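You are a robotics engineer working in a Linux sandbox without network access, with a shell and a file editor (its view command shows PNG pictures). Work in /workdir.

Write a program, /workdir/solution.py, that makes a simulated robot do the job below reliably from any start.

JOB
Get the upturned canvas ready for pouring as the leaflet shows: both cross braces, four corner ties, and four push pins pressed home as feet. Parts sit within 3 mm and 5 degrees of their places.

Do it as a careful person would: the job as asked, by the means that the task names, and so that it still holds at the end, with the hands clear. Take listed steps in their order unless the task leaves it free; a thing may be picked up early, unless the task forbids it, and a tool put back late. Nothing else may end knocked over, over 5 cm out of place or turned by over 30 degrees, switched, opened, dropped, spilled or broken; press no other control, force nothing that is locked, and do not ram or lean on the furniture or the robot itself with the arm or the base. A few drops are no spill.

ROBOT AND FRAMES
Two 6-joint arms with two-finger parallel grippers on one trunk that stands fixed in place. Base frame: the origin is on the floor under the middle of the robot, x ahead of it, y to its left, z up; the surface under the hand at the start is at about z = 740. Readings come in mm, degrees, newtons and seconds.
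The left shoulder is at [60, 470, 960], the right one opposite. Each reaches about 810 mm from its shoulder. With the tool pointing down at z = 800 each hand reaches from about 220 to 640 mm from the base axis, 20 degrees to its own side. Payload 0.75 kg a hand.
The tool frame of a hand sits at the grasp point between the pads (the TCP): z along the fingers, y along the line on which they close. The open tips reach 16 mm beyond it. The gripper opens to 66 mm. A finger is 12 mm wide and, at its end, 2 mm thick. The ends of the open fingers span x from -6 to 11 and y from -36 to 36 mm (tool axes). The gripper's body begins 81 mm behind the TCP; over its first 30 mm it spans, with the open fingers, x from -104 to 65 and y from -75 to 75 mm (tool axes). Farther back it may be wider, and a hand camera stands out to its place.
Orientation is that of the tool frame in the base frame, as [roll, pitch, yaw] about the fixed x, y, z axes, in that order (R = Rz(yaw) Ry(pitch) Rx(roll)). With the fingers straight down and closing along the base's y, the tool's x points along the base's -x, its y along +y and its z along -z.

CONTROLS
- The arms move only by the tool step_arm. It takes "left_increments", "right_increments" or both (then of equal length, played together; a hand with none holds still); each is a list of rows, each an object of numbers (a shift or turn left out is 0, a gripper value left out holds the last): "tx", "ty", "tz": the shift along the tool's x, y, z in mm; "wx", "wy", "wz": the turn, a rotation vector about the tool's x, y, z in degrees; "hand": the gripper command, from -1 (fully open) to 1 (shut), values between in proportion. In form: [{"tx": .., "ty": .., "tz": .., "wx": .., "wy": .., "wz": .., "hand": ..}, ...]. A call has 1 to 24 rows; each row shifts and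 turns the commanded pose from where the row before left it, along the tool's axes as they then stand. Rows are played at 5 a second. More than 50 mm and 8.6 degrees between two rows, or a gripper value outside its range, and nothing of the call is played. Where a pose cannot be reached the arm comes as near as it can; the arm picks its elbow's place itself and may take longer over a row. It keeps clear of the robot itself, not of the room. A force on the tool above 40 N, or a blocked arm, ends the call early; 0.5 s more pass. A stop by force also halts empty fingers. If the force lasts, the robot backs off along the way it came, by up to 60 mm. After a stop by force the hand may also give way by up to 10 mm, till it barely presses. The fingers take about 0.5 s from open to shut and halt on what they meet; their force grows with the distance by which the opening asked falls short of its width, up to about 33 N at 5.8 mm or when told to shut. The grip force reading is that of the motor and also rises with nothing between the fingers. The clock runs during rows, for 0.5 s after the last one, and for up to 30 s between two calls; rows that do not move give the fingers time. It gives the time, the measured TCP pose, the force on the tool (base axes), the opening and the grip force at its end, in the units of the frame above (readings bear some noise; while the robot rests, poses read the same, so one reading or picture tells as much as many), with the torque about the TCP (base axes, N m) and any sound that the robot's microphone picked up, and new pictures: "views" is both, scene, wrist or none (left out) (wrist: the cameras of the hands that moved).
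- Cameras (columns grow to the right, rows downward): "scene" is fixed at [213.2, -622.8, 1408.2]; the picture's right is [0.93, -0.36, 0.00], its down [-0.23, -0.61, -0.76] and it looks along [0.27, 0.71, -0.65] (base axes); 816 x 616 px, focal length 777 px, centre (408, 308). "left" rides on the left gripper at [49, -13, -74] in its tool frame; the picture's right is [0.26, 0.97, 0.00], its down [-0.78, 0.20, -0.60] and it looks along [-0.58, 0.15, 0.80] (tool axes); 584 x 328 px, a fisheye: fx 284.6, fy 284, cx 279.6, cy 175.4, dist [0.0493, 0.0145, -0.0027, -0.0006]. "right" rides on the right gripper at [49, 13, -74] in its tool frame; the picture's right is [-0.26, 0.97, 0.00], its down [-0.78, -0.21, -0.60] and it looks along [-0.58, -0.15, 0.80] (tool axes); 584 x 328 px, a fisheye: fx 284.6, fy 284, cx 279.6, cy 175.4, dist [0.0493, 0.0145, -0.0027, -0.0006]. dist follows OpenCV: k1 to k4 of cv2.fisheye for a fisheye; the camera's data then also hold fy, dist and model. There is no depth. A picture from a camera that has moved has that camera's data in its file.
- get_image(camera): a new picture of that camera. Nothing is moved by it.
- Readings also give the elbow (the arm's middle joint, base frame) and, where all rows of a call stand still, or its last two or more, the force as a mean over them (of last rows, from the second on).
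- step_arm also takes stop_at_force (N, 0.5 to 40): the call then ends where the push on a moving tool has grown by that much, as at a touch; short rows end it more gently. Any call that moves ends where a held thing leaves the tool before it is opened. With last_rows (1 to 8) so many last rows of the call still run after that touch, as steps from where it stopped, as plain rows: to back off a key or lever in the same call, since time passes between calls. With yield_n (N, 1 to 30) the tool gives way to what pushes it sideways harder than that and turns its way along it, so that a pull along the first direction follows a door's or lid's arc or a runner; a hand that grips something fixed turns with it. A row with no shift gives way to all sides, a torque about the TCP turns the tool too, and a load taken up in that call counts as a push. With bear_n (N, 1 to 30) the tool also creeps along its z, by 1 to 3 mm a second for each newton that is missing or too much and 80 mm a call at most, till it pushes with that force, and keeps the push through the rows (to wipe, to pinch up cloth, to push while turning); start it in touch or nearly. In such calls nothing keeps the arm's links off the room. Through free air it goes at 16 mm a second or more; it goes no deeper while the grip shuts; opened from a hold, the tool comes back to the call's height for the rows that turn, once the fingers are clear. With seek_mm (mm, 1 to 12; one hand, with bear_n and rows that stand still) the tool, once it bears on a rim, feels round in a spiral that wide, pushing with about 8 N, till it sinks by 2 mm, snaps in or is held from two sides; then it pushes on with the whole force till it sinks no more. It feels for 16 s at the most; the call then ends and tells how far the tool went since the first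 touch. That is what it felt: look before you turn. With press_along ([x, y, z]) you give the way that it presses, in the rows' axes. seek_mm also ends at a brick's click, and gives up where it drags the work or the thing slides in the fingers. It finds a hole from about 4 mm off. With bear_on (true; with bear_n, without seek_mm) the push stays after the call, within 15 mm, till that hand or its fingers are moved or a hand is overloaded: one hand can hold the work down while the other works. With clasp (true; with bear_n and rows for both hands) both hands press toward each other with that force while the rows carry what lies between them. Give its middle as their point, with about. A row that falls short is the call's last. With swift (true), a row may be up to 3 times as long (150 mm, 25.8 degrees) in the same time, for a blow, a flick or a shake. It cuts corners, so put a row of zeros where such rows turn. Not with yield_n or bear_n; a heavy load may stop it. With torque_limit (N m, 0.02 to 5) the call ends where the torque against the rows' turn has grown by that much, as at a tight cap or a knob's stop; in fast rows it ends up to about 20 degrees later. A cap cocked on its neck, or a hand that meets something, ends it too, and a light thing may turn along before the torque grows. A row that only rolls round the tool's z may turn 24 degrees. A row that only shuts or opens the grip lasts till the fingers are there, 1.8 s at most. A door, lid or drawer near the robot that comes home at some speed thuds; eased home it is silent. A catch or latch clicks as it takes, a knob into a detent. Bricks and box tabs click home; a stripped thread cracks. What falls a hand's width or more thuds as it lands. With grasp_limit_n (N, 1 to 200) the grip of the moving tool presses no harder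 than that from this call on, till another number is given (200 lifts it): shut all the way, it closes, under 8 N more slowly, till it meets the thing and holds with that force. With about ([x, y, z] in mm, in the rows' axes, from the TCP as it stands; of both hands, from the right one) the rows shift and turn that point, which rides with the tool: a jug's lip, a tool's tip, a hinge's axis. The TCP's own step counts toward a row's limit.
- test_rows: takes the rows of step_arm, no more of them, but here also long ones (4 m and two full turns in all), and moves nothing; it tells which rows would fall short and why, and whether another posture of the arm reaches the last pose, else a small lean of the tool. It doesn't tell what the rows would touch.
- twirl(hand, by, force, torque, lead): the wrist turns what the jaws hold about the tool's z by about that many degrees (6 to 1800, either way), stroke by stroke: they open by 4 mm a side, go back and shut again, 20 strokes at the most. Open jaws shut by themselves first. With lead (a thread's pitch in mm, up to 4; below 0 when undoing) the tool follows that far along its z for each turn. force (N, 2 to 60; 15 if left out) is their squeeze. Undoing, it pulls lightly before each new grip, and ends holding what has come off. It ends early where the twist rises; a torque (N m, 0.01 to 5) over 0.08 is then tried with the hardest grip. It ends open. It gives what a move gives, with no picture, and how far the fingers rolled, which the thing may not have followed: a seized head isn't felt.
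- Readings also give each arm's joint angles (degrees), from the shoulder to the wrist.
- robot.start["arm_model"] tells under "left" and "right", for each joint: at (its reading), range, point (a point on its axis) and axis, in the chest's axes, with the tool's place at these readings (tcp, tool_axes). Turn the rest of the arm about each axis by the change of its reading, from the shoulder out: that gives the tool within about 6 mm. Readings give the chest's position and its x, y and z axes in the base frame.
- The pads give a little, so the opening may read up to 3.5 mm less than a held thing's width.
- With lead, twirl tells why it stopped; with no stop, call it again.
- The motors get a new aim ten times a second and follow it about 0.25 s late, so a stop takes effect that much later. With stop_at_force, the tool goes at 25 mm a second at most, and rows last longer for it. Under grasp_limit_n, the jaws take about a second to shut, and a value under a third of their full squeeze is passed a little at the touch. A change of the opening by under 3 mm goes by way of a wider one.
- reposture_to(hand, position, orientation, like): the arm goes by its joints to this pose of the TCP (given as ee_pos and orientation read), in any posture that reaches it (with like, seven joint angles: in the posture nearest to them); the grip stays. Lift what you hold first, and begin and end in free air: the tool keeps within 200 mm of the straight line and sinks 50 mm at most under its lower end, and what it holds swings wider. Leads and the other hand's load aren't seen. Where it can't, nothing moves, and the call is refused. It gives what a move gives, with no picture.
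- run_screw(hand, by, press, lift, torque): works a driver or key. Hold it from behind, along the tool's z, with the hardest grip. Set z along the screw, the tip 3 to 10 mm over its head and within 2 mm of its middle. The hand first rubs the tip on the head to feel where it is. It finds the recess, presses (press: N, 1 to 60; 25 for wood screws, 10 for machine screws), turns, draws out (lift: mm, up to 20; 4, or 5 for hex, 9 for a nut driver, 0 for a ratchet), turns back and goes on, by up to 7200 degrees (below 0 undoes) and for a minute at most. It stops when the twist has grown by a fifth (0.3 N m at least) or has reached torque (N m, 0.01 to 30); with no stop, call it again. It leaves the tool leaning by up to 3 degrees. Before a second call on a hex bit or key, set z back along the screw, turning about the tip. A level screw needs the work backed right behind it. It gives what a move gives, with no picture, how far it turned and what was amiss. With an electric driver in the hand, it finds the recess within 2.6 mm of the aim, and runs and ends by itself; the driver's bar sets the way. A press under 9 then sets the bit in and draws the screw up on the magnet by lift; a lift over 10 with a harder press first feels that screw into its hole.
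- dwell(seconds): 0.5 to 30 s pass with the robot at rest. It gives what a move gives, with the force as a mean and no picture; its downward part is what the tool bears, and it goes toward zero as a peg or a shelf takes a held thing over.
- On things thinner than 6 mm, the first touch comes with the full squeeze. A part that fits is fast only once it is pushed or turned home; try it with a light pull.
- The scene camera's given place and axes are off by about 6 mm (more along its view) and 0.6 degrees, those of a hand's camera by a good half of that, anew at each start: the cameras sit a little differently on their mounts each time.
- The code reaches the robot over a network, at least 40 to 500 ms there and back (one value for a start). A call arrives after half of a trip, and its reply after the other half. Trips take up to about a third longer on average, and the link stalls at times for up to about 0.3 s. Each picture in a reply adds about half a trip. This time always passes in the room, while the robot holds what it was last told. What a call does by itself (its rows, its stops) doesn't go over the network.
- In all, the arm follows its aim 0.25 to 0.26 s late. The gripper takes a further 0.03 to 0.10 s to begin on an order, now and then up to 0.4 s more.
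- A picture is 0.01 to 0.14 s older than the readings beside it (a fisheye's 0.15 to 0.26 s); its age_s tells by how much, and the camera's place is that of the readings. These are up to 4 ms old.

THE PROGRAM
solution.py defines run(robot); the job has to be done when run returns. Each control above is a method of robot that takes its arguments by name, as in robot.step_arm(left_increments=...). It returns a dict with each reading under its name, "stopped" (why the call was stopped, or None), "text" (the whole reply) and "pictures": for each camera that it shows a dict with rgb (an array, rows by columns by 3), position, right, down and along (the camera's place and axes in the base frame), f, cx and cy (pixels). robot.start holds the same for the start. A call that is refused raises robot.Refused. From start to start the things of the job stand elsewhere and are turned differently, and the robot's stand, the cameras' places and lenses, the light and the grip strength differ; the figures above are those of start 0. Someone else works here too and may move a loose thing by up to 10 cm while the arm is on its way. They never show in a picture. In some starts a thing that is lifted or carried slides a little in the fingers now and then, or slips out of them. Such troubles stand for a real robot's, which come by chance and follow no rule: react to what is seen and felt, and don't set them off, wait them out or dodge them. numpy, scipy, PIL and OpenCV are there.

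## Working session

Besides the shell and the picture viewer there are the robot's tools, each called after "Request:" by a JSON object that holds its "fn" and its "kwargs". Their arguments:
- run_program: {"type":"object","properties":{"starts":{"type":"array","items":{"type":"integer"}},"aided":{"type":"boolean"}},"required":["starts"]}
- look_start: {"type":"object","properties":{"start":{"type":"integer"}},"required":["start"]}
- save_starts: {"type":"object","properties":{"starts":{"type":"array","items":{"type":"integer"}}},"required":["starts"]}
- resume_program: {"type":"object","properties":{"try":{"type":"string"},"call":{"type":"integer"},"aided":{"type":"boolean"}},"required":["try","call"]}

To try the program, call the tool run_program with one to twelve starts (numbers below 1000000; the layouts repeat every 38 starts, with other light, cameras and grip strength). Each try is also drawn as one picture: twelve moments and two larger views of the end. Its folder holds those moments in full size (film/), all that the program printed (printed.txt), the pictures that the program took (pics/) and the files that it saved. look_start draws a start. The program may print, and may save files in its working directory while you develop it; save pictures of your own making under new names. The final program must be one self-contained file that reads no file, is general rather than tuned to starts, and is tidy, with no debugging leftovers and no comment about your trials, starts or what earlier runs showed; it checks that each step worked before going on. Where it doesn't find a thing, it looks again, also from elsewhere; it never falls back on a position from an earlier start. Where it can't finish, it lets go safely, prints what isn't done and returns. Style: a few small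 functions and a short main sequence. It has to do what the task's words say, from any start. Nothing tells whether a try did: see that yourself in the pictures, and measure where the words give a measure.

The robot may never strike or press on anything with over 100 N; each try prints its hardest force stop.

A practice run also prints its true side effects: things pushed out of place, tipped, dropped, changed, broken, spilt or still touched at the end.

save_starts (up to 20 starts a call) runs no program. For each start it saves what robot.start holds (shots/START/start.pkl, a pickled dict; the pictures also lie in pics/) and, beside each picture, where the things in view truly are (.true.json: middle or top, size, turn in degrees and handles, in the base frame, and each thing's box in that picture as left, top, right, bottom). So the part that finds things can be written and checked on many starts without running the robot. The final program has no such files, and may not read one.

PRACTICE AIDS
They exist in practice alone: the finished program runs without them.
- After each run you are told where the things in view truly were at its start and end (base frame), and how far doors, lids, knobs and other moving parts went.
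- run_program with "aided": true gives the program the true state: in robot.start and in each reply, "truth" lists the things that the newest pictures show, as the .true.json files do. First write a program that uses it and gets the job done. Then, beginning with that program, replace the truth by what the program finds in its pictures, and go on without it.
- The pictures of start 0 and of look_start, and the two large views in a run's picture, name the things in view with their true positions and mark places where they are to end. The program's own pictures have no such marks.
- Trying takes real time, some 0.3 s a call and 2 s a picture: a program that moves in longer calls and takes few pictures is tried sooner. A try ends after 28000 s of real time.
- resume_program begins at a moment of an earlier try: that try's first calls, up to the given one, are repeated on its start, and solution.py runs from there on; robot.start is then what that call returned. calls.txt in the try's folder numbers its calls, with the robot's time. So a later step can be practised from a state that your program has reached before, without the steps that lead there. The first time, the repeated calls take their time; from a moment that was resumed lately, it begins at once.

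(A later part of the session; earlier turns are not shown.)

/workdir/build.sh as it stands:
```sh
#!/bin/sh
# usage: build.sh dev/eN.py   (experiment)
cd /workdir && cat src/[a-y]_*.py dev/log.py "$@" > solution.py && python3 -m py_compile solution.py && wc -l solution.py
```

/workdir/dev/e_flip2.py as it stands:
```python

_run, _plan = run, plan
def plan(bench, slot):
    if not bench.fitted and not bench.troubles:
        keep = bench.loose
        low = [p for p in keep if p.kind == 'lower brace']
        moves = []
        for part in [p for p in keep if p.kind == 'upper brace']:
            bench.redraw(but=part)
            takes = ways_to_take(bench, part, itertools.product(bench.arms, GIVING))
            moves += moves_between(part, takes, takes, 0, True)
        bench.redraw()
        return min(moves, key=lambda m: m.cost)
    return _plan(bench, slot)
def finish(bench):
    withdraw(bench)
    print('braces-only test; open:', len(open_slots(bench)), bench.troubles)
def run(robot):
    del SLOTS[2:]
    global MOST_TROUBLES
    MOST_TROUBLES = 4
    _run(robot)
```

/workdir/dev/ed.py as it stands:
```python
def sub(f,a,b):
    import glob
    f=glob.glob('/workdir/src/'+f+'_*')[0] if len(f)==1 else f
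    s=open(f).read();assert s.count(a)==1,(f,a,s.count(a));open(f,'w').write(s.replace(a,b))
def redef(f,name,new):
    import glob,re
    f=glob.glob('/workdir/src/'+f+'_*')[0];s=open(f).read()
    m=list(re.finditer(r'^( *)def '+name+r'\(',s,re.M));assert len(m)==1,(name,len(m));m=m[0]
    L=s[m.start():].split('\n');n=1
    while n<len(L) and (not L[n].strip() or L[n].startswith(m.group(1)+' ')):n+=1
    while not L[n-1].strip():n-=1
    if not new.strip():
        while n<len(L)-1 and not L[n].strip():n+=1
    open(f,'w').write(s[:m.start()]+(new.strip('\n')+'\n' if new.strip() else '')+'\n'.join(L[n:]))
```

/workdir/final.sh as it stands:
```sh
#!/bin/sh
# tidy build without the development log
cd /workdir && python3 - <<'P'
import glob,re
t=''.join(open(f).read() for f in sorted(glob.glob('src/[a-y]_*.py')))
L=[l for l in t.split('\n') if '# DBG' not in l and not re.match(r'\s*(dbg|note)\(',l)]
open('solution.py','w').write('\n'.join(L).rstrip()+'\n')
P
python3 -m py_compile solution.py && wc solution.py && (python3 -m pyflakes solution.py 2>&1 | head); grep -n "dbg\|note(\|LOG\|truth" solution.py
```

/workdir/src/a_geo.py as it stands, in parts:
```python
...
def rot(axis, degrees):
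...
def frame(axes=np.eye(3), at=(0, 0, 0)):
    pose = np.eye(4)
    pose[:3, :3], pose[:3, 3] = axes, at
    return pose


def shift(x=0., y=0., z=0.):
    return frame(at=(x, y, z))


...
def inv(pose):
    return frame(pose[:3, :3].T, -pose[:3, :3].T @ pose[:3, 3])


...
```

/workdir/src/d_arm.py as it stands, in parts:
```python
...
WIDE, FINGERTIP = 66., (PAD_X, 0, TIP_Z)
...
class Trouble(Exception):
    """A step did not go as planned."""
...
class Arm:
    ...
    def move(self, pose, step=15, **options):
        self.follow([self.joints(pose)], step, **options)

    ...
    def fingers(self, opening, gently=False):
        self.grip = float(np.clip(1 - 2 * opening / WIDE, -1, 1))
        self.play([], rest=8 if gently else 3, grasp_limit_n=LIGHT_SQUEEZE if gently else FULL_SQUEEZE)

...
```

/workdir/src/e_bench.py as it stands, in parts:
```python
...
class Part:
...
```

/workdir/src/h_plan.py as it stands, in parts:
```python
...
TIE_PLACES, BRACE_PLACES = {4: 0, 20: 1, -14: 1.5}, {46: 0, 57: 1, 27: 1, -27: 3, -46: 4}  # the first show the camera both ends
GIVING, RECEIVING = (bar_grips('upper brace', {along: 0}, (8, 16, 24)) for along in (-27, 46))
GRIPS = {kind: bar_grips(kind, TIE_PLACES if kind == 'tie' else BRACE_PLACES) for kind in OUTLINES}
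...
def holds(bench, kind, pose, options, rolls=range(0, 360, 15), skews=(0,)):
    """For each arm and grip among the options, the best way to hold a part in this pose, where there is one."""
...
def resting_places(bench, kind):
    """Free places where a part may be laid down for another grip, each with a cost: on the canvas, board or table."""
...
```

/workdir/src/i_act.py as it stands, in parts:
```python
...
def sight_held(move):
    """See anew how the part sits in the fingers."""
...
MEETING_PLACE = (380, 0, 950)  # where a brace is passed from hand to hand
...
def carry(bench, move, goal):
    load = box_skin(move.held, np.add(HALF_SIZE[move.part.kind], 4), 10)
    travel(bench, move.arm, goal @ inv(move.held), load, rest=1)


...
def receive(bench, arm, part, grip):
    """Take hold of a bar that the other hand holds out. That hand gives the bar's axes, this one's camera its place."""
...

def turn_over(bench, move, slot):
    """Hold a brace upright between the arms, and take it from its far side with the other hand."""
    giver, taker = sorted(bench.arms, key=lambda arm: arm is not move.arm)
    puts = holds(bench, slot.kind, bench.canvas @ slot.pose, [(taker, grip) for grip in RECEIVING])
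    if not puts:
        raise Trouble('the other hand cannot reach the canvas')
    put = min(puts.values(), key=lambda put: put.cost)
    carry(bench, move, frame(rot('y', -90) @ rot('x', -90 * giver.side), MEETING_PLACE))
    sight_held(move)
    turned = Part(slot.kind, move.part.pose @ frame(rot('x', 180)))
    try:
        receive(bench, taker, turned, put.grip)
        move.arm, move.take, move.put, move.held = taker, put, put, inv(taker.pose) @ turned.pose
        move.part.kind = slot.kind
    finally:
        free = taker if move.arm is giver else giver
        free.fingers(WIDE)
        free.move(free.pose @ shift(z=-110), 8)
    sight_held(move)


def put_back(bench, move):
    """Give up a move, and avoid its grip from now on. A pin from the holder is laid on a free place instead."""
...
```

```bash
cd /workdir && grep -E "PLAN|TROUBLE|trouble|lap|held|shut|sight (lower|upper)|badly|place" runs/058_start179/dbg.txt | cut -c1-130 | awk '$1<330' | head -70; grep -n -B3 -A22 "^def stand_off" src/i_act.py | cut -d- -f2- | tail -24
```

```text
59 150s lap [0.02 0.01 0.02 0.03]
59 150s lap [0.28 0.53 0.36 0.37]
59 150s PLAN upper brace left True 0.0 [496.98 142.19 750.46] [496.98 142.19 750.46] 7.22 7.22
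61 176s sight upper brace 123 1.0 [-4.37 -0.6   3.97 -0.54  0.34 -0.28]
61 176s PLAN upper brace left True 0.0 [501.41 142.8  754.36] [501.41 142.8  754.36] 7.54 7.54
63 178s sight upper brace 130 1.0 [ 0.28 -0.04 -0.17 -0.2   0.08 -0.04]
66 181s sight upper brace 128 1.0 [-0.42 -0.39 -0.07  0.04  0.33  0.15]
71 188s shut 19.0 20.0
73 190s held 18.6 77 0.96 [-0.15 -0.29 -1.22  0.14 -0.49 -0.37]
75 196s held 18.6 77 0.94 [ 1.96  0.14 -1.92 -0.08  0.13  0.05]
78 204s sight lower brace 178 1.0 [ 4.16 -1.21  0.38  3.55 -2.53 -0.13]
80 206s sight lower brace 167 0.99 [ 0.23  0.11 -0.27  3.59 -2.42 -0.11]
82 208s sight lower brace 156 1.0 [ 0.11 -0.04 -0.04  3.71 -2.14 -0.17]
88 219s held 18.6 74 0.86 [ 0.09 -1.05 -0.47  3.29 -2.61  0.29]
92 233s held 18.6 74 0.87 [ 0.32 -0.09 -0.44 -0.31  0.82 -0.06]
110 257s TROUBLE the lower brace sits badly in the fingers
136 309s lap [0.63 0.68 0.41 0.26]
136 309s lap [1.03 0.9  1.04 0.51]
136 309s PLAN lower brace right True 1.03 [512.07 -50.71 761.64] [512.55 -57.48 759.  ] 17.8 16.0
139 331s sight lower brace 188 0.9 [ 0.47  0.88  1.26  2.35 -1.73  0.88]
144 337s sight lower brace 187 0.9 [-0.35  0.23  0.32  1.34  0.1  -0.04]
151 346s shut 19.0 20.0
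153 349s held 18.6 108 0.79 [-0.5   0.34  1.82 -1.91  0.15  0.23]
155 352s held 18.6 110 0.79 [ 0.15 -0.09 -0.47  0.13  0.23 -0.04]
163 361s held 18.6 100 0.78 [-0.34  0.09  0.13 -0.34  0.26  0.04]
174 374s held 18.6 114 0.84 [ 0.48  0.17 -0.96  0.44  0.29  0.39]
186 387s held 18.6 112 0.72 [-0.27 -0.24 -0.63 -0.78  0.88 -0.22]
206 419s PLAN upper brace left False 10.8 [497.25  93.97 749.78] [334.88  51.41 745.  ] 0.62 0.0
209 428s sight upper brace 213 1.0 [-0.52  0.41  2.44  0.51  1.69 -0.19]
214 434s sight upper brace 205 0.96 [-0.09  0.1  -2.22 -5.26 -1.65 -0.03]
214 434s PLAN upper brace left False 13.9 [496.58  94.51 750.01] [334.66  26.41 745.  ] 9.81 8.0
216 437s sight upper brace 206 0.96 [-0.01 -0.33  0.29 -6.1  -0.01 -0.1 ]
219 441s sight upper brace 190 0.89 [ 0.07 -0.23  0.37 -3.02 -0.07  0.07]
223 446s shut 19.4 20.0
225 449s held 19.0 95 0.83 [ 0.12 -0.43  2.12  0.86 -0.29  0.15]
227 454s held 19.0 98 0.85 [ 0.01 -0.05 -0.73 -0.42  0.26 -0.04]
238 468s PLAN upper brace right True 0.66 [335.8   24.31 745.  ] [510.7  -59.74 758.86] 8.0 8.02
241 478s sight upper brace 204 0.95 [-0.41  0.51 -1.61  0.17  0.35  0.23]
246 482s sight upper brace 203 0.95 [ 0.31 -0.07  0.39  1.02  0.04  0.01]
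251 489s shut 19.0 20.0
253 491s held 19.0 115 0.91 [-0.08  0.47  0.43  0.19  0.21  0.51]
255 495s held 19.0 104 0.71 [ 0.53 -0.3  -1.15  0.47 -0.69  0.19]
262 503s held 18.6 111 0.78 [-0.11 -0.05  0.15 -0.05  0.21 -0.15]
282 535s TROUBLE the upper brace is not in its place
308 584s lap [0.53 0.73 0.36 0.31]
308 584s PLAN lower brace right True 0.1 [514.28 -58.06 763.68] [514.28 -58.06 763.68] 15.86 15.86
312 605s sight lower brace 125 0.93 [2.74 0.5  0.46 2.61 0.73 0.04]
317 611s sight lower brace 125 0.95 [ 0.22  0.05 -0.18  1.67  0.28  0.04]
320 616s shut 19.0 20.0
322 618s held 19.0 85 0.92 [-0.53 -0.11  1.12  0.51  0.21  0.17]
324 620s held 19.0 78 0.87 [ 0.03 -0.04 -0.17  0.2  -0.12  0.01]

318:def stand_off(bench, move, place):
    """Carry the part to where the camera shows its slot, turned as suits the way it is held. Gives that turned slot."""
    arm, grip = move.arm, Grip(inv(move.held), move.take.grip.width)
    put = move.put = holds(bench, move.part.kind, bench.canvas @ place, [(arm, grip)]).get((arm, grip))
    if put is None:
        raise Trouble(f'the {move.part.kind} sits badly in the fingers')
    view = past_parts(move.view, [move.part])

    def cost(offset):
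        sees = outlook(bench, view, offset @ put.tool @ arm.mount, put.part[:3, 3])
        return strain(arm, offset @ put.tool) + norm(offset[:2, 3]) / 20 + 150 / (sees + 5)

    offset = min((shift(x, y, 46) for x, y, _ in lattice((90, 90), 30).reshape(-1, 3)), key=cost)
    dbg('stand', offset[:2, 3], outlook(bench, view, offset @ put.tool @ arm.mount, put.part[:3, 3]), outlook(bench, view, shift(z=46) @ put.tool @ arm.mount, put.part[:3, 3]))
    carry(bench, move, offset @ put.part)
    place = inv(bench.canvas) @ put.part
    sight_held(move)
    sight_canvas(bench, move.view, [move.part])
    return place


def line_up(bench, move, place):
    """Bring the held part to just above its slot, as the camera sees both. Gives False if it shifts in the fingers."""
```

```bash
cd /workdir/dev && python3 - <<'P'
from ed import *
redef('i','turn_over','''def turn_over(bench, move, slot):
    """Hold a brace upright for the other hand, which takes it from its far side, on to its slot or to a free place."""
    giver, taker = sorted(bench.arms, key=lambda arm: arm is not move.arm)
    places = [(0, bench.canvas @ slot.pose)] + [(8 + cost, pose) for cost, pose in resting_places(bench, slot.kind)]
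    options = [(taker, grip) for grip in RECEIVING]
    puts = [(put, extra) for extra, pose in places for put in holds(bench, slot.kind, pose, options).values()]
    if not puts:
        raise Trouble('the other hand has no place for a brace')
    put, extra = min(puts, key=lambda choice: choice[0].cost + choice[1])
    carry(bench, move, frame(rot('y', -90) @ rot('x', -90 * giver.side), MEETING_PLACE))
    sight_held(move)
    turned = Part(slot.kind, move.part.pose @ frame(rot('x', 180)))
    try:
        receive(bench, taker, turned, put.grip)
        move.arm, move.take, move.put, move.held = taker, put, put, inv(taker.pose) @ turned.pose
        move.part.kind, move.final = slot.kind, extra == 0
    finally:
        free = taker if move.arm is giver else giver
        free.fingers(WIDE)
        free.move(free.pose @ shift(z=-110), 8)
    sight_held(move)
''')
sub('h',"{along: 0}, (8, 16, 24))","{along: 0}, range(0, 33, 8))")
P
cd .. && sed -i 's/if not bench.fitted and not bench.troubles:/if not hasattr(bench, "once"):\n        bench.once = 1/' dev/e_flip2.py && ./build.sh dev/e_flip2.py
```

```text
1932 solution.py
```

Request:
{"fn": "run_program", "kwargs": {"starts": [175,179], "aided": true}}

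```text
start 175: the program ran to its end; ended at 690 s after 358 calls; force stops 0; side effects: none; picture: runs/059_start175/film.png
truly, at the start (base frame, mm): upturned canvas middle [519.0, -40.0, 759.0], turned 1.0 degrees; cross brace middle [485.0, 98.0, 751.0], turned -180.0 degrees; cross brace middle [485.0, 146.0, 751.0], turned -180.0 degrees; corner tie middle [388.0, -188.0, 750.0], turned -7.0 degrees; corner tie middle [351.0, -94.0, 750.0], turned -88.0 degrees; corner tie middle [511.0, -246.0, 750.0], turned -89.0 degrees; corner tie middle [380.0, -267.0, 750.0], turned -107.0 degrees; red push pin middle [332.0, 122.0, 749.0], turned 70.0 degrees; red push pin middle [459.0, 196.0, 767.0], turned 90.0 degrees; red push pin middle [629.0, 146.0, 749.0], turned -3.0 degrees; red push pin middle [598.0, 287.0, 749.0], turned -80.0 degrees; prep board middle [485.0, -48.0, 748.0], turned -90.0 degrees; yellow t-shirt middle [462.0, 330.0, 763.0], its own corners (two of the hem, then the upper outer ends) [[371.0, 339.0, 742.0], [420.0, 261.0, 755.0], [487.0, 229.0, 751.0], [460.0, 437.0, 741.0]], the middle of its top edge [553.0, 266.0, 754.0], 24% lying open
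truly, at the end (base frame, mm): upturned canvas middle [517.0, -41.0, 759.0], turned 0.0 degrees; cross brace middle [517.0, -41.0, 760.0], turned 0.0 degrees; cross brace middle [517.0, -41.0, 760.0], turned 90.0 degrees; corner tie middle [388.0, -188.0, 750.0], turned -7.0 degrees; corner tie middle [351.0, -94.0, 750.0], turned -88.0 degrees; corner tie middle [511.0, -246.0, 750.0], turned -89.0 degrees; corner tie middle [380.0, -267.0, 750.0], turned -107.0 degrees; red push pin middle [332.0, 122.0, 749.0], turned 70.0 degrees; red push pin middle [459.0, 196.0, 767.0], turned 90.0 degrees; red push pin middle [629.0, 146.0, 749.0], turned -3.0 degrees; red push pin middle [598.0, 287.0, 749.0], turned -80.0 degrees; prep board middle [485.0, -48.0, 748.0], turned -90.0 degrees; teal paint jar middle [400.0, -650.0, 772.0], turned -100.0 degrees; purple t-shirt middle [449.0, -447.0, 761.0], its own corners (two of the hem, then the upper outer ends) [[406.0, -455.0, 745.0], [392.0, -428.0, 742.0], [435.0, -492.0, 741.0], [392.0, -374.0, 741.0]], the middle of its top edge [488.0, -458.0, 746.0], 27% lying open; leaflet middle [743.0, -48.0, 873.0], turned -90.0 degrees; gold paint jar middle [385.0, -735.0, 772.0], turned -83.0 degrees
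braces-only test; open: 0 ['the lower brace sits badly in the fingers', 'the upper brace is not in its place']

start 179: the program ran to its end; ended at 426 s after 240 calls; force stops 0; side effects: none; picture: runs/059_start179/film.png
truly, at the start (base frame, mm): upturned canvas middle [502.0, -51.0, 759.0], turned -82.0 degrees; cross brace middle [485.0, 98.0, 751.0], turned 180.0 degrees; cross brace middle [485.0, 146.0, 751.0], turned 180.0 degrees; corner tie middle [377.0, -303.0, 750.0], turned -178.0 degrees; corner tie middle [459.0, -246.0, 750.0], turned -92.0 degrees; corner tie middle [511.0, -246.0, 750.0], turned -89.0 degrees; corner tie middle [563.0, -246.0, 750.0], turned -94.0 degrees; red push pin middle [331.0, 218.0, 749.0], turned 16.0 degrees; red push pin middle [676.0, 228.0, 749.0], turned -105.0 degrees; red push pin middle [359.0, 113.0, 755.0], turned -179.0 degrees; red push pin middle [604.0, 240.0, 749.0], turned -19.0 degrees; yellow t-shirt middle [462.0, 330.0, 763.0], its own corners (two of the hem, then the upper outer ends) [[371.0, 339.0, 742.0], [420.0, 261.0, 755.0], [487.0, 229.0, 751.0], [460.0, 437.0, 741.0]], the middle of its top edge [553.0, 266.0, 754.0], 24% lying open; prep board middle [485.0, -48.0, 748.0], turned -90.0 degrees; purple t-shirt middle [449.0, -447.0, 761.0], its own corners (two of the hem, then the upper outer ends) [[406.0, -455.0, 745.0], [392.0, -428.0, 742.0], [435.0, -492.0, 741.0], [392.0, -374.0, 741.0]], the middle of its top edge [488.0, -458.0, 746.0], 27% lying open
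truly, at the end (base frame, mm): upturned canvas middle [504.0, -50.0, 759.0], turned -82.0 degrees; cross brace middle [504.0, -50.0, 760.0], turned -172.0 degrees; cross brace middle [504.0, -50.0, 760.0], turned 98.0 degrees; corner tie middle [377.0, -303.0, 750.0], turned -178.0 degrees; corner tie middle [459.0, -246.0, 750.0], turned -92.0 degrees; corner tie middle [511.0, -246.0, 750.0], turned -89.0 degrees; corner tie middle [563.0, -246.0, 750.0], turned -94.0 degrees; red push pin middle [331.0, 218.0, 749.0], turned 16.0 degrees; red push pin middle [676.0, 228.0, 749.0], turned -105.0 degrees; red push pin middle [359.0, 113.0, 755.0], turned -179.0 degrees; prep board middle [485.0, -48.0, 748.0], turned -90.0 degrees; leaflet middle [744.0, -50.0, 873.0], turned -89.0 degrees; yellow t-shirt middle [462.0, 330.0, 763.0], its own corners (two of the hem, then the upper outer ends) [[371.0, 339.0, 742.0], [420.0, 261.0, 755.0], [487.0, 229.0, 751.0], [460.0, 437.0, 741.0]], the middle of its top edge [553.0, 266.0, 754.0], 24% lying open; purple t-shirt middle [449.0, -447.0, 761.0], its own corners (two of the hem, then the upper outer ends) [[406.0, -455.0, 745.0], [392.0, -428.0, 742.0], [435.0, -492.0, 741.0], [392.0, -374.0, 741.0]], the middle of its top edge [488.0, -458.0, 746.0], 27% lying open
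braces-only test; open: 0 []
```

```bash
cd /workdir && sed -i 's/\[(8 + cost, pose) for cost, pose in resting_places(bench, slot.kind)\]/[(3 + cost, pose) for cost, pose in resting_places(bench, slot.kind)]/' src/i_act.py && ./final.sh 2>/dev/null; python3 dev/unused.py solution.py; grep -nE "dbg|note\(|DBG|truth|open\(|pickle|braces-only" solution.py; diff solution.py old/solution_055_final.py | grep -c '^[<>]'; tail -5 solution.py; cp solution.py old/solution_060_final.py; cp -r src old/src_060
```

```text
 1814 11269 85510 solution.py
python3.13: No module named pyflakes
unused global run
130 0
75

def run(robot):
    bench = Bench(robot)
    work(bench)
    finish(bench)
```

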